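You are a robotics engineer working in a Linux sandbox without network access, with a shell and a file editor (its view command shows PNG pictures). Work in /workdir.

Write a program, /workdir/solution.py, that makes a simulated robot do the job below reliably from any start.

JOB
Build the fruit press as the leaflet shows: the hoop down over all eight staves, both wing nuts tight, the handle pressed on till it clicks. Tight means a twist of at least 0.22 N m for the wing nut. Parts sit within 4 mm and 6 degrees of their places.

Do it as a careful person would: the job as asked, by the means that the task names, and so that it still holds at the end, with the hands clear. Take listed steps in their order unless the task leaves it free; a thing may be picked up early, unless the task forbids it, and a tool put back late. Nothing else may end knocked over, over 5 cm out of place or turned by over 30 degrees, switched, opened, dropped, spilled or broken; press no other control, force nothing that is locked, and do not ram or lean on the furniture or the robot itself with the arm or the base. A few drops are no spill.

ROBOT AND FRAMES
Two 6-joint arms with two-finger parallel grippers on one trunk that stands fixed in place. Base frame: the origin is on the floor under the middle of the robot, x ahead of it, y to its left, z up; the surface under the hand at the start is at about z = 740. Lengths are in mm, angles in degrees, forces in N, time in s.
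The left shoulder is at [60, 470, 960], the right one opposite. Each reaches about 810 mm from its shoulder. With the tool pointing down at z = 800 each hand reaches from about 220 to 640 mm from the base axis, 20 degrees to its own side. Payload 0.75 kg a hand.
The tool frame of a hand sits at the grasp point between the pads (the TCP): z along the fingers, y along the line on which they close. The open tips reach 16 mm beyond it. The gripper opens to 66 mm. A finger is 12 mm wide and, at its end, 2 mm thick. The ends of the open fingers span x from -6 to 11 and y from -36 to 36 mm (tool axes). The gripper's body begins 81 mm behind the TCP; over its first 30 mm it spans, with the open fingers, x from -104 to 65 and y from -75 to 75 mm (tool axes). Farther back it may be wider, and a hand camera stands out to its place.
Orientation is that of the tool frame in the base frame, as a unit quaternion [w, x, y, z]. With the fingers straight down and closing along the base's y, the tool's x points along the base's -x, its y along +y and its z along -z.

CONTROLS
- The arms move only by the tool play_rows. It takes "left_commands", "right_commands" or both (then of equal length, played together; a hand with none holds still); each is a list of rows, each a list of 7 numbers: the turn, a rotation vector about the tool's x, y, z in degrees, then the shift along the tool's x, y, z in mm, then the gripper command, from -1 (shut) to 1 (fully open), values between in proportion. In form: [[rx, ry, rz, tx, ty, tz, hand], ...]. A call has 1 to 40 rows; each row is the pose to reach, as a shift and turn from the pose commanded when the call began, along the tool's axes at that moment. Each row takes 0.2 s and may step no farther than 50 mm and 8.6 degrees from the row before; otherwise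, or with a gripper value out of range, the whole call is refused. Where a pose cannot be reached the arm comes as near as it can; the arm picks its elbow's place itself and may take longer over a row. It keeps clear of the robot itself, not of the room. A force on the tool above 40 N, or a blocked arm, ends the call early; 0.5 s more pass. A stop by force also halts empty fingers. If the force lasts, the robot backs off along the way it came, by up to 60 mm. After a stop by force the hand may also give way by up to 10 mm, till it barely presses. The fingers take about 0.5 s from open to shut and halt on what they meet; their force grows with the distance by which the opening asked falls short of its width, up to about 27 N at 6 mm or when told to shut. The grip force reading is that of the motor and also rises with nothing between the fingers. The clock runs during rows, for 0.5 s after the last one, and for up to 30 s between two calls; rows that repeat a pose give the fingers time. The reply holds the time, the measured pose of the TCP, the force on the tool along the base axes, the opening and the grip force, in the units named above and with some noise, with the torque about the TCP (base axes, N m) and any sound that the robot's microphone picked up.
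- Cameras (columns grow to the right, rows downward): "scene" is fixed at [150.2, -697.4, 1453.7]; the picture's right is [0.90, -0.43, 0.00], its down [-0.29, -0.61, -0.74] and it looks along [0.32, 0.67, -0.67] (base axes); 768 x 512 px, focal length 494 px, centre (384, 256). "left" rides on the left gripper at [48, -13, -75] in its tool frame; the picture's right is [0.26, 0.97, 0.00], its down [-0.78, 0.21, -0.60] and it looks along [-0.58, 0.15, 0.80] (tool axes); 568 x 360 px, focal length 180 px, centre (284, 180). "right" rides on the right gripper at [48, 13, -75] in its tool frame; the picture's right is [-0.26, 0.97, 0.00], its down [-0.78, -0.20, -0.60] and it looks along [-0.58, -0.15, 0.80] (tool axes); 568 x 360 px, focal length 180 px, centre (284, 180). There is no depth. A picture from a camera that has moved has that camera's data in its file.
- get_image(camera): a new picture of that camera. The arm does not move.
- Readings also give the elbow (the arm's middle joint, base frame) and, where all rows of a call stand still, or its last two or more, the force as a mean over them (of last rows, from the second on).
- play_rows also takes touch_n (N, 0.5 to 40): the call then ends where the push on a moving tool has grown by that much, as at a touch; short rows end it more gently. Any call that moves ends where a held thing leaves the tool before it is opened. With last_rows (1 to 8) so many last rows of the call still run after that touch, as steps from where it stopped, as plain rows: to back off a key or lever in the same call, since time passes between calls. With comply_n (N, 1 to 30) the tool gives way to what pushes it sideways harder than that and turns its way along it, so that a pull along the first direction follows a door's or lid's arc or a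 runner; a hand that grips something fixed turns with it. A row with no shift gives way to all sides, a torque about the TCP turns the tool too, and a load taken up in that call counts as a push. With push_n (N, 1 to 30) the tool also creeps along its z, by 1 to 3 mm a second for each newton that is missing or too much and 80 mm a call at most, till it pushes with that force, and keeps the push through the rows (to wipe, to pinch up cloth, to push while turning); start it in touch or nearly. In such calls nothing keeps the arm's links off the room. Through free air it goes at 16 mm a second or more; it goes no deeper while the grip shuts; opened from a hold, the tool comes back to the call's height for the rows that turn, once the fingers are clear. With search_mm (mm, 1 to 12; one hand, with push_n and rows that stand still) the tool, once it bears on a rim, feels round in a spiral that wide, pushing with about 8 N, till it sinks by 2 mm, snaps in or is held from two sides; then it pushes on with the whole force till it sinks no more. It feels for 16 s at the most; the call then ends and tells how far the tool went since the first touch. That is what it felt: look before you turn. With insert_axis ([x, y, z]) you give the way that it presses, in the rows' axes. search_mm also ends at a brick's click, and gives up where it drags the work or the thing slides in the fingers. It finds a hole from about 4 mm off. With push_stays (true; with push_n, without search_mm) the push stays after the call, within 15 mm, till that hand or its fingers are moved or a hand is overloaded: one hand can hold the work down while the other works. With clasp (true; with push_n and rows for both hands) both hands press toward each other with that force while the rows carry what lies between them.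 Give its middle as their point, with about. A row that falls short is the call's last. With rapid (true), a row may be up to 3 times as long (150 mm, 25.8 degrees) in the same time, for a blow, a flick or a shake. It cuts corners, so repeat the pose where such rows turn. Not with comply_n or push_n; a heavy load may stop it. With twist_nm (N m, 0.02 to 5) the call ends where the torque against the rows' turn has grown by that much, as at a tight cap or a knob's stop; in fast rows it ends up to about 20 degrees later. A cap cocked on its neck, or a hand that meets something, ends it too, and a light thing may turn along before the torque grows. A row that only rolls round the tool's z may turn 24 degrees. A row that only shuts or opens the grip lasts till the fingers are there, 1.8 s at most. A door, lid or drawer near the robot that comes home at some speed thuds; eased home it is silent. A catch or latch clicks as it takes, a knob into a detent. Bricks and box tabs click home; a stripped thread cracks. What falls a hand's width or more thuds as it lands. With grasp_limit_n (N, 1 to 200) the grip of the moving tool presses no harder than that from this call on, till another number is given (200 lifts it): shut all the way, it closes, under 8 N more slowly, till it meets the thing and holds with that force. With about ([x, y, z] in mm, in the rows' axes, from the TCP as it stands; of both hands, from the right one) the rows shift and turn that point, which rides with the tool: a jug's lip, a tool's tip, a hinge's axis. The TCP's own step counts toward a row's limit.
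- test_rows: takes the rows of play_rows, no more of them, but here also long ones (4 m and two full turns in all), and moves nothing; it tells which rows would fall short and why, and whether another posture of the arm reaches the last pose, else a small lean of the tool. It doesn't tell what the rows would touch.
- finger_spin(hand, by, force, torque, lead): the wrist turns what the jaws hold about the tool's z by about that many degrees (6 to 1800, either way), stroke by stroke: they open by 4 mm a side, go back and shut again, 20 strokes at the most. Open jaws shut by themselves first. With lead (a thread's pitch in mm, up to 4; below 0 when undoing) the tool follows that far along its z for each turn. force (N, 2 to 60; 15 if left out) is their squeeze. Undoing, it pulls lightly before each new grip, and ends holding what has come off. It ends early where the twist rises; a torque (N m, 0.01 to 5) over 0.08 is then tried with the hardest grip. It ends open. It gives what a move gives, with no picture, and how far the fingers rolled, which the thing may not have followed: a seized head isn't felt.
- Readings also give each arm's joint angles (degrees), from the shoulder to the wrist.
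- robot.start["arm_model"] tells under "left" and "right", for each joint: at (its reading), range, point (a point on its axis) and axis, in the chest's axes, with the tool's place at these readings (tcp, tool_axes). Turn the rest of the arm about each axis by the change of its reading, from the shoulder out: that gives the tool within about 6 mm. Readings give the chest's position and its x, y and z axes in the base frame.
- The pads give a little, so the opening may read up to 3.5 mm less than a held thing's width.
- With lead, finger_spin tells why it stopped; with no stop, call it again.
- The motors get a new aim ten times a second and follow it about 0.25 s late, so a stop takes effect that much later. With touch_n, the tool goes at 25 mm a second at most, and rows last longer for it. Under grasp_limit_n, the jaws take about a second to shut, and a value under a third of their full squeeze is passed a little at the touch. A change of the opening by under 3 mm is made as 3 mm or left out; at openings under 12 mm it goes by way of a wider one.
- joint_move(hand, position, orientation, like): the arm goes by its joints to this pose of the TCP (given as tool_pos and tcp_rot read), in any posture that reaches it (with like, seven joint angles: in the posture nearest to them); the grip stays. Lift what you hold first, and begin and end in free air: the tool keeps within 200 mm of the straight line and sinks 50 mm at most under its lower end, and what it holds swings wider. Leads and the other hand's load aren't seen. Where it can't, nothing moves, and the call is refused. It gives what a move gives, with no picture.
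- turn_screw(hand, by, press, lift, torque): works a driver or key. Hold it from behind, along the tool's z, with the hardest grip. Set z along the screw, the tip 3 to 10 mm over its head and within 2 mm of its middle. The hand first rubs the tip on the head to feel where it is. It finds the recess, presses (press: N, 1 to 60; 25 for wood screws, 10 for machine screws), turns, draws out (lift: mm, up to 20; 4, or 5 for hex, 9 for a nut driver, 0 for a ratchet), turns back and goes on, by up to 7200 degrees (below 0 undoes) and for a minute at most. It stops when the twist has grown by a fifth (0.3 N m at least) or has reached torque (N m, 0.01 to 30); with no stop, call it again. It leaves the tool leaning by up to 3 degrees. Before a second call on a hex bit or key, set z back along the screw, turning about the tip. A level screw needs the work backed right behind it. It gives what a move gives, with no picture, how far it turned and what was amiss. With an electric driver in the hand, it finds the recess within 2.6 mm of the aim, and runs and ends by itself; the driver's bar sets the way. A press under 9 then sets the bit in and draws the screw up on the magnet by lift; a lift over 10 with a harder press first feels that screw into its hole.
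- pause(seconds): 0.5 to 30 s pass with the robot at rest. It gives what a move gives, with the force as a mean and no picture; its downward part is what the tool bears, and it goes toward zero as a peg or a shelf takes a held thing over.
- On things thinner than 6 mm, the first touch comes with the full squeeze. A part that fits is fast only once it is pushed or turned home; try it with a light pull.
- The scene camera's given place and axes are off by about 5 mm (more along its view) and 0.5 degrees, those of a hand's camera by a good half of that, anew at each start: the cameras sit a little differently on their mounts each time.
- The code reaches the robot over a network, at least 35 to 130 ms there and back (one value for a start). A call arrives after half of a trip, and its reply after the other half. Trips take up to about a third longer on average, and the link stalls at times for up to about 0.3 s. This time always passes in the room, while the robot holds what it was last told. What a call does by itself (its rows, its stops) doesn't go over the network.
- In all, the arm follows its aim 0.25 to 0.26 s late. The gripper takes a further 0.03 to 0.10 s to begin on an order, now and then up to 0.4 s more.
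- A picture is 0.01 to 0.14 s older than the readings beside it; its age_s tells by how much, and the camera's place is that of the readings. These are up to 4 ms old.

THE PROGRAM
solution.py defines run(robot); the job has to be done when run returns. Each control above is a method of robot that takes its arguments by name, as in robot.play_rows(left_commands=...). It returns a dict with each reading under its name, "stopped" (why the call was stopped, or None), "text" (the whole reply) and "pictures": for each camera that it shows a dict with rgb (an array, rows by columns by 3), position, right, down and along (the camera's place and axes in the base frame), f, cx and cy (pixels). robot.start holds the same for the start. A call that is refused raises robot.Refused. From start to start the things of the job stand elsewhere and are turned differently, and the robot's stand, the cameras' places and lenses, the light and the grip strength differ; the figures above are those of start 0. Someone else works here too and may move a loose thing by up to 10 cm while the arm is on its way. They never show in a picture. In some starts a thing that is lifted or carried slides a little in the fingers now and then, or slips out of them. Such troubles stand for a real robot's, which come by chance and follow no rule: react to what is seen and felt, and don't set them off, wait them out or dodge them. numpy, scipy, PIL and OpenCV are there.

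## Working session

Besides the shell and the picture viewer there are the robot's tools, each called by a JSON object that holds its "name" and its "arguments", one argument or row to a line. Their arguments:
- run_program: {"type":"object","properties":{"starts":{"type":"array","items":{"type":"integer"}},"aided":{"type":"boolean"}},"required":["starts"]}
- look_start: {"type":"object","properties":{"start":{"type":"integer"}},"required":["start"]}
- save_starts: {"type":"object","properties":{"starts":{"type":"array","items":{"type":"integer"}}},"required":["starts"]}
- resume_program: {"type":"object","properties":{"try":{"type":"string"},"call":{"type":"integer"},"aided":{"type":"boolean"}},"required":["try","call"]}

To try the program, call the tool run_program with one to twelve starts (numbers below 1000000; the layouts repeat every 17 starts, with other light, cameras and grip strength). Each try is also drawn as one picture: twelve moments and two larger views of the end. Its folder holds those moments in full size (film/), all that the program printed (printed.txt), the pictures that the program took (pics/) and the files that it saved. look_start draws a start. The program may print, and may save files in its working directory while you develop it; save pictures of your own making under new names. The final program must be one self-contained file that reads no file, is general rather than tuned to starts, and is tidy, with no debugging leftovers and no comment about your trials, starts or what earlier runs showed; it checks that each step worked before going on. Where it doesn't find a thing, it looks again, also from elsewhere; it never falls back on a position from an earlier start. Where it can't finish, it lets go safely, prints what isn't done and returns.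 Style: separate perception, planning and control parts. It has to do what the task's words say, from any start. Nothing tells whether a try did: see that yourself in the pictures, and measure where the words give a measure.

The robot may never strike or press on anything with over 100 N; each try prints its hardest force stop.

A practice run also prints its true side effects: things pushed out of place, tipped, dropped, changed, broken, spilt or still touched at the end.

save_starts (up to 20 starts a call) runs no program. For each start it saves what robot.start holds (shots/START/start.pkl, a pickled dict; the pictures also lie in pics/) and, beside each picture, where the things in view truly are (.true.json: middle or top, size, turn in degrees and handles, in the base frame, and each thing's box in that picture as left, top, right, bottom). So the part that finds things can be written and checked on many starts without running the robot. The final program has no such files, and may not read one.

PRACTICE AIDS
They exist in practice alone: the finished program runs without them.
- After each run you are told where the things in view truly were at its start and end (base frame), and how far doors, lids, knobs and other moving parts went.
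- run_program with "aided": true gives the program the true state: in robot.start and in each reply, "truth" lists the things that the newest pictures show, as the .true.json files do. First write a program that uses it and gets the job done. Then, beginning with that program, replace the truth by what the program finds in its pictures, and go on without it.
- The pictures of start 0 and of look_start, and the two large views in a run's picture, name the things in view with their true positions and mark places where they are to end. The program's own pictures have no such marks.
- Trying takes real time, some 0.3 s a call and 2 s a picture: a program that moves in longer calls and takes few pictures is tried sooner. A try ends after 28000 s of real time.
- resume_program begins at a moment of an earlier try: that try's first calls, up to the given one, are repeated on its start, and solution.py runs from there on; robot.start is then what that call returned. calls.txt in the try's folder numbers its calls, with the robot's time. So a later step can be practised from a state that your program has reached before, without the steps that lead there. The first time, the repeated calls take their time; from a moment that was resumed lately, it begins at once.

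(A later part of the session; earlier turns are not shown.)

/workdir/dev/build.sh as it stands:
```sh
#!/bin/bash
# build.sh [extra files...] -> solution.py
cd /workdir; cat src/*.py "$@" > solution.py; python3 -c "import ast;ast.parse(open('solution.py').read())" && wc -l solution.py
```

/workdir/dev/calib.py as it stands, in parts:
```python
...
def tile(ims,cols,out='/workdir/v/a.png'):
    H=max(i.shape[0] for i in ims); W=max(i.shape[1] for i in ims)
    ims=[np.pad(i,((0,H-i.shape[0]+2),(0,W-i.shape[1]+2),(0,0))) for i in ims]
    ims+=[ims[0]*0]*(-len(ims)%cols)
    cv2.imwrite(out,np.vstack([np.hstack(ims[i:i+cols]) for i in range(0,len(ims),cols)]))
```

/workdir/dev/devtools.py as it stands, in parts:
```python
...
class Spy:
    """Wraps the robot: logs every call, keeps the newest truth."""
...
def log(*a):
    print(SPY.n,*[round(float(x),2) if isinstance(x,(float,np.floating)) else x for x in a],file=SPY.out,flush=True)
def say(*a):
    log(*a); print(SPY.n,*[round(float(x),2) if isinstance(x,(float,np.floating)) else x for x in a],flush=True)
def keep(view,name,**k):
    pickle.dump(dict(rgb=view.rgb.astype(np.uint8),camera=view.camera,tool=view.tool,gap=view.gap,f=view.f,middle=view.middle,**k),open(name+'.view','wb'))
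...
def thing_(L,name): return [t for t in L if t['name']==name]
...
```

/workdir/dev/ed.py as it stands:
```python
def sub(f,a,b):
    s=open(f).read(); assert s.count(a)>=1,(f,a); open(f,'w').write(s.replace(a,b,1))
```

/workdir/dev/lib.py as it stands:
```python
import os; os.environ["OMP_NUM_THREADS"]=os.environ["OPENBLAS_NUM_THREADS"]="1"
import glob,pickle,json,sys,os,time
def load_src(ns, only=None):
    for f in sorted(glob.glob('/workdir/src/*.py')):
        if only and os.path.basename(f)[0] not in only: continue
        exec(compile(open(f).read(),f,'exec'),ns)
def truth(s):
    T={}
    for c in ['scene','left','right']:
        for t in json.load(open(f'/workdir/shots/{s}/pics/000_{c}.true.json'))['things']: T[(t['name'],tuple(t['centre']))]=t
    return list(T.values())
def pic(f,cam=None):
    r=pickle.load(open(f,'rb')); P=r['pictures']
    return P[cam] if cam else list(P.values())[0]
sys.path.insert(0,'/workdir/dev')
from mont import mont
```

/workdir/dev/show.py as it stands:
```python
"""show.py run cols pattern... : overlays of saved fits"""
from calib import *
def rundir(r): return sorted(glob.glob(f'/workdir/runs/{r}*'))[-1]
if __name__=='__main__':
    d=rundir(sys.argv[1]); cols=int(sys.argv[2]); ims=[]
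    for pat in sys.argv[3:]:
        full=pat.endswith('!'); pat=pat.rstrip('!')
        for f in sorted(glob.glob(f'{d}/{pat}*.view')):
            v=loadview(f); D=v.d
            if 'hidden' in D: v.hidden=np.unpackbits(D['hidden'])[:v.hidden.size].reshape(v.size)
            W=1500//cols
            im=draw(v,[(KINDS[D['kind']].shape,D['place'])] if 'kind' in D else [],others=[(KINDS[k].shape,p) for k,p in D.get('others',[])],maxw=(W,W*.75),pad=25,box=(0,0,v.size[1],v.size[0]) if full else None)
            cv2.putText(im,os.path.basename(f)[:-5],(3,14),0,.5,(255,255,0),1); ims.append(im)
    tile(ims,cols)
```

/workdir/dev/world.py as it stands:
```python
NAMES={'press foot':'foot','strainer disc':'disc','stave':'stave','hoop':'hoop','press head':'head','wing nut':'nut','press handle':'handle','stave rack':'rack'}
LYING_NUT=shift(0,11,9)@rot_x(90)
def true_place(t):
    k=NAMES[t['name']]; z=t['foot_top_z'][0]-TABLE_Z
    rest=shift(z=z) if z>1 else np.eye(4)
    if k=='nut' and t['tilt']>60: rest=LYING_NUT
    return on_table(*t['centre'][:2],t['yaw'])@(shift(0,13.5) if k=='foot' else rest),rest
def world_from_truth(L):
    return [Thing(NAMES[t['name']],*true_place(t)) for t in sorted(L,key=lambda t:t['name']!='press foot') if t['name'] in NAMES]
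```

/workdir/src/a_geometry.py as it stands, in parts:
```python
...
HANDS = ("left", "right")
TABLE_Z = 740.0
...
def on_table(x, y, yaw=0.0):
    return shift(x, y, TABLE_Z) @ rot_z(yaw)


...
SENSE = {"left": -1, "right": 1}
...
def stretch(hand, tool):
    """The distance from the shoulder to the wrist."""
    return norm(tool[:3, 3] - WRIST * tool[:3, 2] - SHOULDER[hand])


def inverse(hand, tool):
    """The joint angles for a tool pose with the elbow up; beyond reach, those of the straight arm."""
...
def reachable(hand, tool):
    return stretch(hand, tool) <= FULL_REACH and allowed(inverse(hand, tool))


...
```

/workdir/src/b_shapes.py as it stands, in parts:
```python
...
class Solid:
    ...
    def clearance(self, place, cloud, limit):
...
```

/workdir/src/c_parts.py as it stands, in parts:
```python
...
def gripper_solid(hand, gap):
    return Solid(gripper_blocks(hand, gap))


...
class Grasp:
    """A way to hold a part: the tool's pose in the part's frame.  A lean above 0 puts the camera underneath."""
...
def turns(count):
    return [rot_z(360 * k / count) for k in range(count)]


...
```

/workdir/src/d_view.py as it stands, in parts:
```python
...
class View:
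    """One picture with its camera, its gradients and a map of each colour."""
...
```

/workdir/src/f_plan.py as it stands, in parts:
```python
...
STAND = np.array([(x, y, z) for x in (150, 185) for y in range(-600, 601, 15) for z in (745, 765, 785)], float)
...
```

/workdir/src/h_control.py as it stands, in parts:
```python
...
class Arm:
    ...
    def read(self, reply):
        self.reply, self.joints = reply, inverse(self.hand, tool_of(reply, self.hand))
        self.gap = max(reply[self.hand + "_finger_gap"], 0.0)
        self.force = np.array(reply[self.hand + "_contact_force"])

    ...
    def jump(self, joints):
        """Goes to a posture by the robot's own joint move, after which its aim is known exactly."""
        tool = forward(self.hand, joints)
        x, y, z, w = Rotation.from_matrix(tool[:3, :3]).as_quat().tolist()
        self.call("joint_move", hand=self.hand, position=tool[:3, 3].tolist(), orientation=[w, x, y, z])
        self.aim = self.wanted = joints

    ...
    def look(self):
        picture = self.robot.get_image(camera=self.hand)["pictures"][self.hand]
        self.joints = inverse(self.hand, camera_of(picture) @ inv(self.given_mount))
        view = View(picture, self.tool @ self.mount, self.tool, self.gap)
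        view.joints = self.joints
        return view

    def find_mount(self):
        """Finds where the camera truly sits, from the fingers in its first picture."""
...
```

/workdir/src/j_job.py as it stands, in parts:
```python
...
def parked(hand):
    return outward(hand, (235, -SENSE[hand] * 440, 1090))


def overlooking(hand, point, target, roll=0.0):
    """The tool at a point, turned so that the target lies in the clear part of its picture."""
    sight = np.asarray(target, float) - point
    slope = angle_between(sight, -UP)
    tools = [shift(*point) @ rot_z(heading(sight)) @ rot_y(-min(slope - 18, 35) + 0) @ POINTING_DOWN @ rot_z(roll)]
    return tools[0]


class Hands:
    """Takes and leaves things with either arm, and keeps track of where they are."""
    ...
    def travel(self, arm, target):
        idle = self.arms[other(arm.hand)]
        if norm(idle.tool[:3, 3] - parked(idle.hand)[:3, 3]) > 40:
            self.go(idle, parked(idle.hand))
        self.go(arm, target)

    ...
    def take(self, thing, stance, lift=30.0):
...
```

{"name": "resume_program", "arguments": {
  "try": "031_start13",
  "call": 870,
  "aided": true
}}

```text
start 13: the program crashed; ended at 1186 s after 5 calls; force stops 0; side effects: none; picture: runs/032_start13/film.png
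truly, at the start (base frame, mm): press foot middle [565.0, -31.0, 845.0], turned -90.0 degrees; strainer disc middle [388.0, -223.0, 753.0], turned -101.0 degrees; stave middle [436.0, 231.0, 802.0], turned -98.0 degrees; stave middle [486.0, 224.0, 802.0], turned -98.0 degrees; stave middle [536.0, 217.0, 802.0], turned -98.0 degrees; stave middle [585.0, 210.0, 802.0], turned -98.0 degrees; stave middle [427.0, 162.0, 802.0], turned -98.0 degrees; stave middle [476.0, 155.0, 802.0], turned -98.0 degrees; stave middle [526.0, 148.0, 802.0], turned -98.0 degrees; stave middle [575.0, 141.0, 802.0], turned -98.0 degrees; hoop middle [402.0, -378.0, 749.0], turned 178.0 degrees; press head middle [647.0, -346.0, 800.0], turned -81.0 degrees; wing nut middle [302.0, -81.0, 749.0], turned -2.0 degrees; wing nut middle [315.0, 42.0, 749.0], turned 147.0 degrees; press handle middle [743.0, 227.0, 751.0], turned -88.0 degrees; stave rack middle [506.0, 186.0, 753.0], turned -98.0 degrees
truly, at the end (base frame, mm): press foot middle [343.0, -20.0, 845.0], turned -96.0 degrees; strainer disc middle [358.0, -20.0, 803.0], turned 10.0 degrees; stave middle [313.0, -56.0, 840.0], turned 129.0 degrees; stave middle [399.0, 13.0, 840.0], turned 129.0 degrees; stave middle [411.0, -27.0, 840.0], turned -96.0 degrees; stave middle [322.0, 22.0, 840.0], turned -142.0 degrees; stave middle [391.0, -64.0, 840.0], turned 38.0 degrees; stave middle [302.0, -15.0, 840.0], turned -95.0 degrees; stave middle [351.0, -76.0, 840.0], turned 174.0 degrees; hoop middle [357.0, -21.0, 885.0], turned 134.0 degrees; press head middle [357.0, -20.0, 935.0], turned -96.0 degrees; wing nut middle [346.0, -121.0, 950.0], turned 4.0 degrees; wing nut middle [367.0, 78.0, 950.0], turned 119.0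 degrees; press handle middle [841.0, 215.0, 751.0], turned -87.0 degrees; stave rack middle [506.0, 186.0, 753.0], turned -98.0 degrees; leaflet middle [848.0, -74.0, 873.0], turned -84.0 degrees
870 restored /workdir/runs/031_start13/ckpt_nutleft.pkl
870 transfer handle left bar 40 12.5 38 38
Traceback (most recent call last):
  File "solution.py", line 1458, in run
    if not move(H,t,goals,head,8,30):
           ~~~~^^^^^^^^^^^^^^^^^^^^^
  File "solution.py", line 1451, in move
    H.take(t,p.take); H.leave(t,p.leave,base,entry,lift)
    ~~~~~~^^^^^^^^^^
  File "solution.py", line 1268, in take
    raise Trouble(f"the {thing.kind.name} is not where it was")
<run_path>.Trouble: the handle is not where it was
```

```bash
cd /workdir/dev && tail -5 ../runs/032*/log.txt; python3 show.py 032 2 '087*!'; grep -h -i "head" ../runs/024*/printed.txt | tail -5; cp ../runs/032*/film/$(ls ../runs/032*/film | tail -1) ../v/b.png
```

```text
870 transfer handle left bar 40 12.5 38 38
872 track handle 0.6 156 moved [-6.4  2.4  1.1] [ 0.   0.  -0.2] 0.09
873   step to [688.8 227.9 767.5] miss [-1.7 -2.4  3.9] F [-7.3  3.2  2.3] gap 38.0
874   step to [688.8 227.9 767.5] miss [ 0.1 -1.6  1.4] F [-7.   3.   2.3] gap 38.0
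875 track handle 0.04 153 moved [ 0.2 -2.1 -1.6] [-0.1  0.  -0. ] 0.05
491 transfer head right boss 20 2.38 52 52
    t=H.of_kind('head')[0]; move(H,t,alike(t.kind,foot.place@shift(z=SHOULDER_Z-BAR_LOW)),foot,25.2,45)
<run_path>.Trouble: the head is not where it was
```

View /workdir/v/b.png

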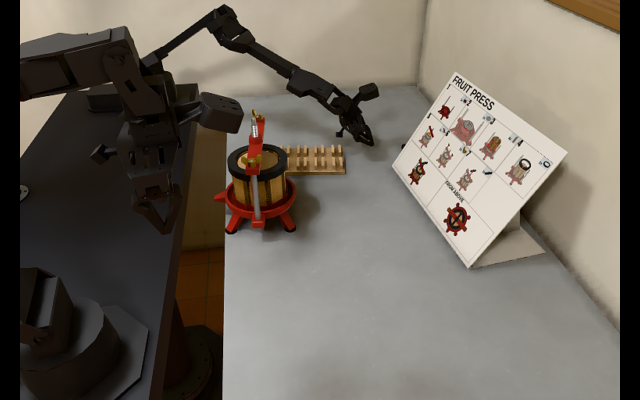

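```bash
cd /workdir && python3 - <<'EOF'
import sys; sys.path.insert(0,'dev')
from ed import sub
sub('dev/e10.py',"""    H.take(t,p.take); H.leave""","""    try: H.take(t,p.take)
    except Trouble as e:
        say(e)
        if 'where' not in str(e): raise
        SPY.get_image(camera='scene'); SPY.get_image(camera='left'); t.place=true_place(thing_(SPY.truth,'press handle')[0])[0]; t.doubt=5; return False
    H.leave""")
EOF
cd dev; cat > t_far.py <<'EOF'
from calib import *
P=on_table(841,215,-87)
for y in (-50,-47):
  for lean in range(40,61,3):
    for sk in (0,-7,-14,7,14):
        g=Grasp("bar",(0,y,11),90+sk,14,4,lean,0)
        r=[(round(stretch('left',T)),round(gripper_solid('left',30).clearance(T,STAND,30),1)) for s in turns(2) for T in [P@s@g.tool]]
        print(y,lean,sk,min(r),end=' | ')
    print()
EOF
python3 t_far.py
```

```text
-50 40 0 (655, 8.1) | -50 40 -7 (649, 8.1) | -50 40 -14 (645, 8.1) | -50 40 7 (663, 8.1) | -50 40 14 (674, 8.1) | 
-50 43 0 (648, 8.1) | -50 43 -7 (641, 8.1) | -50 43 -14 (637, 8.1) | -50 43 7 (657, 8.1) | -50 43 14 (668, 8.1) | 
-50 46 0 (642, 8.1) | -50 46 -7 (634, 8.1) | -50 46 -14 (630, 8.1) | -50 46 7 (651, 8.1) | -50 46 14 (663, 8.1) | 
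-50 49 0 (636, 8.1) | -50 49 -7 (628, 8.1) | -50 49 -14 (623, 8.1) | -50 49 7 (646, 8.1) | -50 49 14 (658, 8.1) | 
-50 52 0 (630, 8.1) | -50 52 -7 (622, 8.1) | -50 52 -14 (617, 8.1) | -50 52 7 (641, 8.1) | -50 52 14 (654, 8.1) | 
-50 55 0 (626, 5.1) | -50 55 -7 (617, 5.1) | -50 55 -14 (612, 5.1) | -50 55 7 (637, 5.1) | -50 55 14 (651, 5.1) | 
-50 58 0 (621, -0.2) | -50 58 -7 (613, -0.2) | -50 58 -14 (607, -0.2) | -50 58 7 (633, -0.2) | -50 58 14 (648, -0.2) | 
-47 40 0 (658, 8.1) | -47 40 -7 (651, 8.1) | -47 40 -14 (647, 8.1) | -47 40 7 (666, 8.1) | -47 40 14 (676, 8.1) | 
-47 43 0 (651, 8.1) | -47 43 -7 (644, 8.1) | -47 43 -14 (640, 8.1) | -47 43 7 (660, 8.1) | -47 43 14 (671, 8.1) | 
-47 46 0 (644, 8.1) | -47 46 -7 (637, 8.1) | -47 46 -14 (632, 8.1) | -47 46 7 (654, 8.1) | -47 46 14 (666, 8.1) | 
-47 49 0 (638, 8.1) | -47 49 -7 (631, 8.1) | -47 49 -14 (626, 8.1) | -47 49 7 (648, 8.1) | -47 49 14 (661, 8.1) | 
-47 52 0 (633, 8.1) | -47 52 -7 (625, 8.1) | -47 52 -14 (620, 8.1) | -47 52 7 (644, 8.1) | -47 52 14 (657, 8.1) | 
-47 55 0 (628, 5.1) | -47 55 -7 (620, 5.1) | -47 55 -14 (614, 5.1) | -47 55 7 (639, 5.1) | -47 55 14 (653, 5.1) | 
-47 58 0 (624, -0.2) | -47 58 -7 (615, -0.2) | -47 58 -14 (610, -0.2) | -47 58 7 (636, -0.2) | -47 58 14 (650, -0.2) | 
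```

```bash
cd /workdir
cd dev && python3 - <<'EOF'
from calib import *
ims=[cv2.resize(cv2.imread(f'../shots/{s}/pics/000_scene.png')[60:500,170:700],None,fx=.72,fy=.72,interpolation=cv2.INTER_AREA) for s in range(1,17)]
tile(ims,4)
for s in range(17):
    L=truth(s); print(s,[(t['name'].split()[-1],*map(int,t['centre'][:2])) for t in L if t['name'] not in('stave',)])
EOF
```

```text
0 [('foot', 540, -41), ('disc', 303, -124), ('hoop', 345, -319), ('head', 570, -291), ('nut', 324, -25), ('nut', 561, 119), ('handle', 329, 181), ('rack', 551, 240)]
1 [('foot', 441, -8), ('disc', 626, -44), ('hoop', 331, -312), ('head', 497, -313), ('nut', 287, -131), ('nut', 387, -182), ('handle', 509, 406), ('rack', 473, 240)]
2 [('foot', 441, -38), ('disc', 334, -345), ('hoop', 404, -511), ('head', 610, -310), ('nut', 534, 325), ('nut', 303, -162), ('handle', 370, 284), ('rack', 439, 166)]
3 [('foot', 456, -8), ('disc', 278, -75), ('hoop', 324, -318), ('head', 624, -315), ('nut', 461, -228), ('nut', 287, 51), ('handle', 584, 225), ('rack', 392, 197)]
4 [('foot', 495, -9), ('disc', 319, -209), ('hoop', 348, -414), ('head', 558, -281), ('nut', 423, 152), ('nut', 368, 231), ('handle', 668, 113), ('rack', 529, 260)]
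5 [('foot', 617, -116), ('disc', 371, -231), ('hoop', 388, -435), ('head', 621, -370), ('nut', 301, 126), ('nut', 328, -67), ('handle', 678, 218), ('rack', 514, 134)]
6 [('foot', 532, -54), ('disc', 304, -36), ('hoop', 342, -363), ('head', 590, -448), ('nut', 356, -215), ('nut', 304, 166), ('handle', 627, 323), ('rack', 453, 164)]
7 [('foot', 494, -58), ('disc', 408, -269), ('hoop', 419, -459), ('head', 626, -346), ('nut', 419, 134), ('nut', 692, -129), ('handle', 377, 241), ('rack', 559, 207)]
8 [('foot', 441, -72), ('disc', 300, -268), ('hoop', 304, -428), ('head', 534, -422), ('nut', 271, -166), ('nut', 265, -65), ('handle', 334, 163), ('rack', 515, 144)]
9 [('foot', 495, -51), ('disc', 344, -240), ('hoop', 389, -432), ('head', 628, -310), ('nut', 310, 56), ('nut', 344, -135), ('handle', 570, 267), ('rack', 525, 160)]
10 [('foot', 486, -39), ('disc', 293, -161), ('hoop', 340, -330), ('head', 602, -334), ('nut', 273, -30), ('nut', 402, 375), ('handle', 304, 302), ('rack', 529, 209)]
11 [('foot', 544, -20), ('disc', 302, -157), ('hoop', 354, -373), ('head', 538, -387), ('nut', 321, 47), ('nut', 298, 280), ('handle', 550, 337), ('rack', 481, 213)]
12 [('foot', 581, -75), ('disc', 394, -127), ('hoop', 384, -444), ('head', 621, -409), ('nut', 361, 129), ('nut', 388, -29), ('handle', 547, 318), ('rack', 528, 148)]
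13 [('foot', 565, -31), ('disc', 388, -223), ('hoop', 402, -378), ('head', 647, -346), ('nut', 302, -81), ('nut', 315, 42), ('handle', 743, 227), ('rack', 506, 186)]
14 [('foot', 521, -65), ('disc', 313, -75), ('hoop', 316, -398), ('head', 599, -374), ('nut', 296, 96), ('nut', 291, -198), ('handle', 630, 187), ('rack', 451, 212)]
15 [('foot', 586, -103), ('disc', 376, -228), ('hoop', 339, -408), ('head', 559, -432), ('nut', 326, -132), ('nut', 384, 18), ('handle', 386, 359), ('rack', 439, 172)]
16 [('foot', 510, -19), ('disc', 316, -222), ('hoop', 375, -469), ('head', 568, -271), ('nut', 318, -64), ('nut', 368, 79), ('handle', 368, 354), ('rack', 555, 247)]
```

View /workdir/v/a.png

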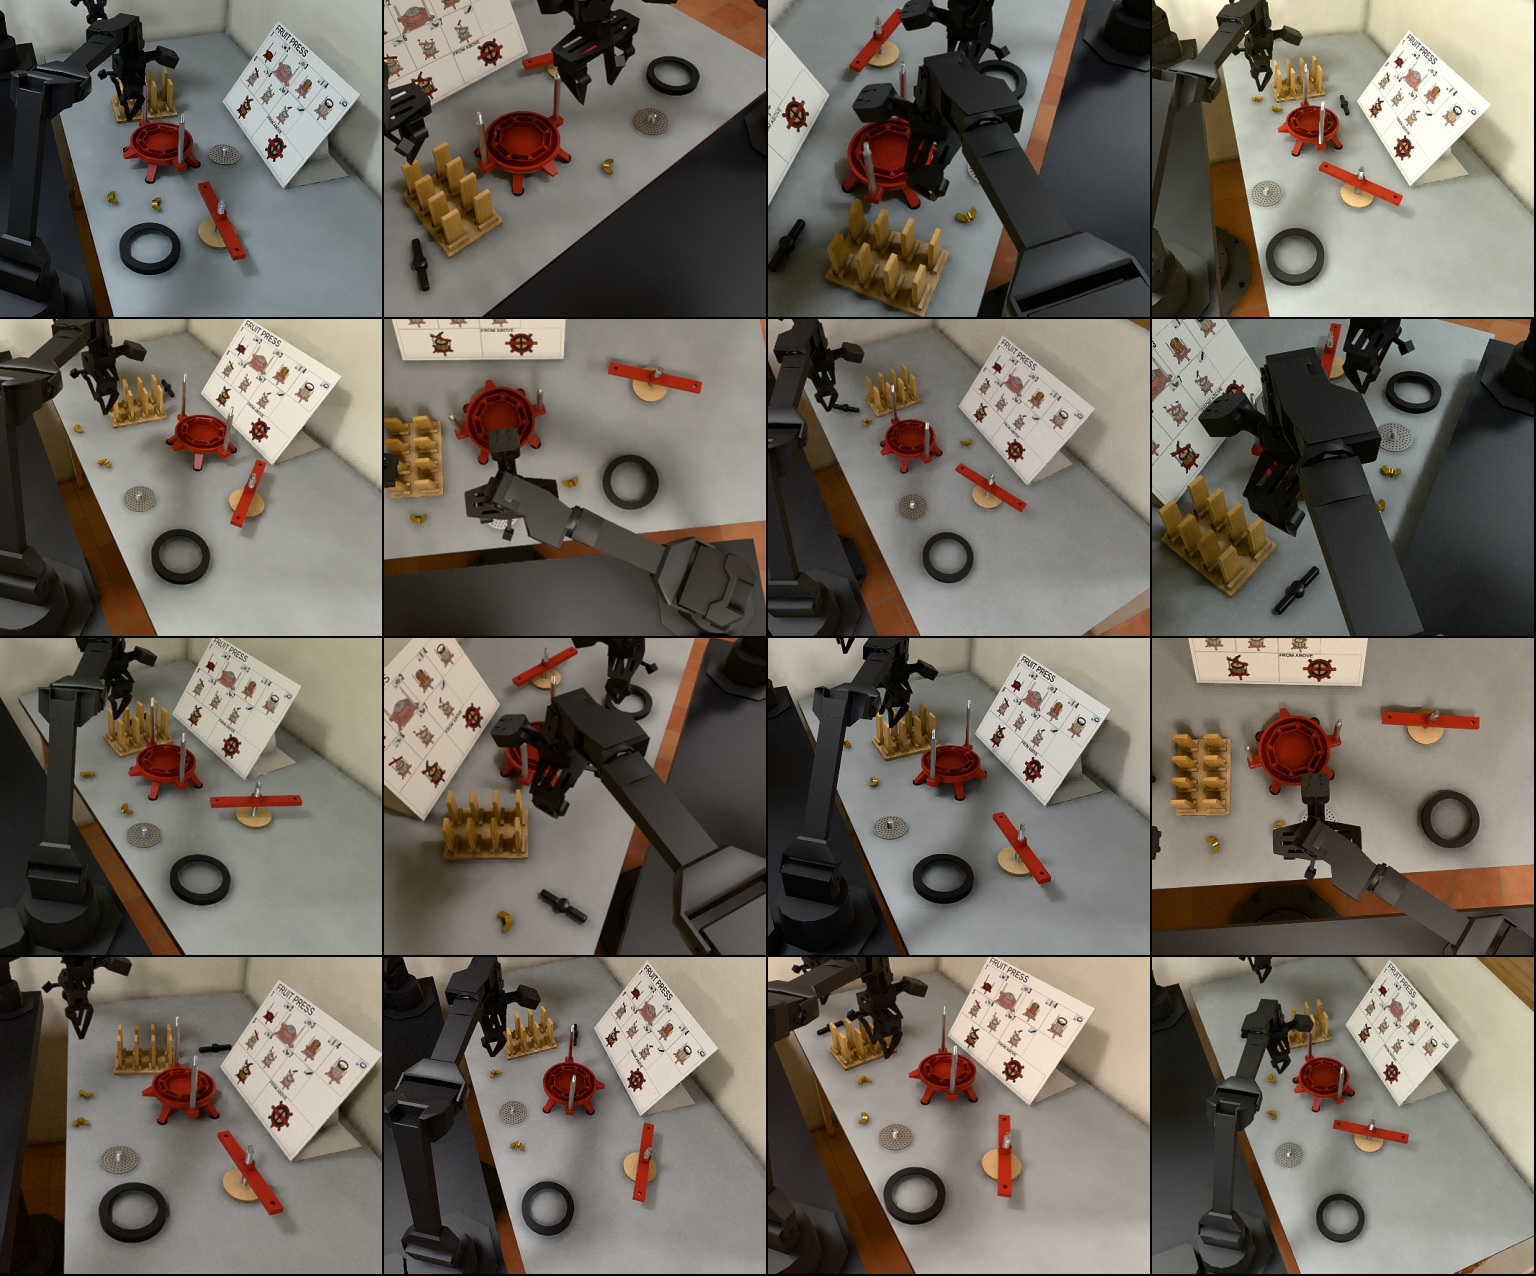

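```bash
cd /workdir && cat > dev/e11.py <<'EOF'
SURVEY=[((300,430,1060),(450,430),0),((420,330,1050),(660,330),0),((480,270,1050),(500,-40),25),((300,330,1060),(480,0),0),((330,110,1050),(520,-60),-30),((290,20,1000),(500,-40),20)]
def run(robot):
    robot=Spy(robot); H=Hands(robot)
    for h,a in H.arms.items():
        log(a.find_mount()); a.jump(inverse(h,parked(h)))
    v=View(robot.get_image(camera='scene')['pictures']['scene']); keep(v,'scene',truth=robot.truth)
    for h,a in H.arms.items():
        s=np.array([1,-SENSE[h],1])
        for i,(point,target,roll) in enumerate(SURVEY):
            T=overlooking(h,point*s,(*target,TABLE_Z+30)*s,roll)
            if not reachable(h,T): say('unreachable',point); continue
            H.travel(a,T); v=a.look(); keep(v,f'{h}{i}',joints=v.joints,mount=a.mount,hand=h,truth=robot.truth)
EOF
dev/build.sh dev/devtools.py dev/e11.py; cd dev; python3 - <<'EOF'
from calib import *
exec(open('e11.py').read().split('def run')[0])
for h in HANDS:
    s=np.array([1,-SENSE[h],1])
    for point,target,roll in SURVEY:
        T=overlooking(h,point*s,(*target,TABLE_Z+30)*s,roll); print(h,reachable(h,T),stretch(h,T).round(),inverse(h,T))
EOF
```

```text
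1456 solution.py
left True 365.0 [ 10.91 -28.07 117.22  -1.78  81.66  11.03]
left True 418.0 [ 26.3   -7.94 103.85 -10.92  64.04  29.36]
left True 500.0 [  13.64   13.1    79.88   29.08   78.83 -101.33]
left True 326.0 [ 12.44 -32.06 126.06  28.07  64.71 -56.31]
left True 459.0 [55.63  2.15 92.72 -6.42 61.58 45.69]
left True 502.0 [ 70.95  19.07  79.33 -22.39  67.91  41.  ]
right True 365.0 [ 10.91 -28.07 117.22  -1.78  81.66  11.03]
right True 418.0 [ 26.3   -7.94 103.85 -10.92  64.04  29.36]
right True 500.0 [ 13.64  13.1   79.88  29.08  78.83 -51.33]
right True 326.0 [ 12.44 -32.06 126.06  28.07  64.71 -56.31]
right True 459.0 [ 55.63   2.15  92.72  -6.42  61.58 -14.31]
right True 502.0 [ 70.95  19.07  79.33 -22.39  67.91  81.  ]
```

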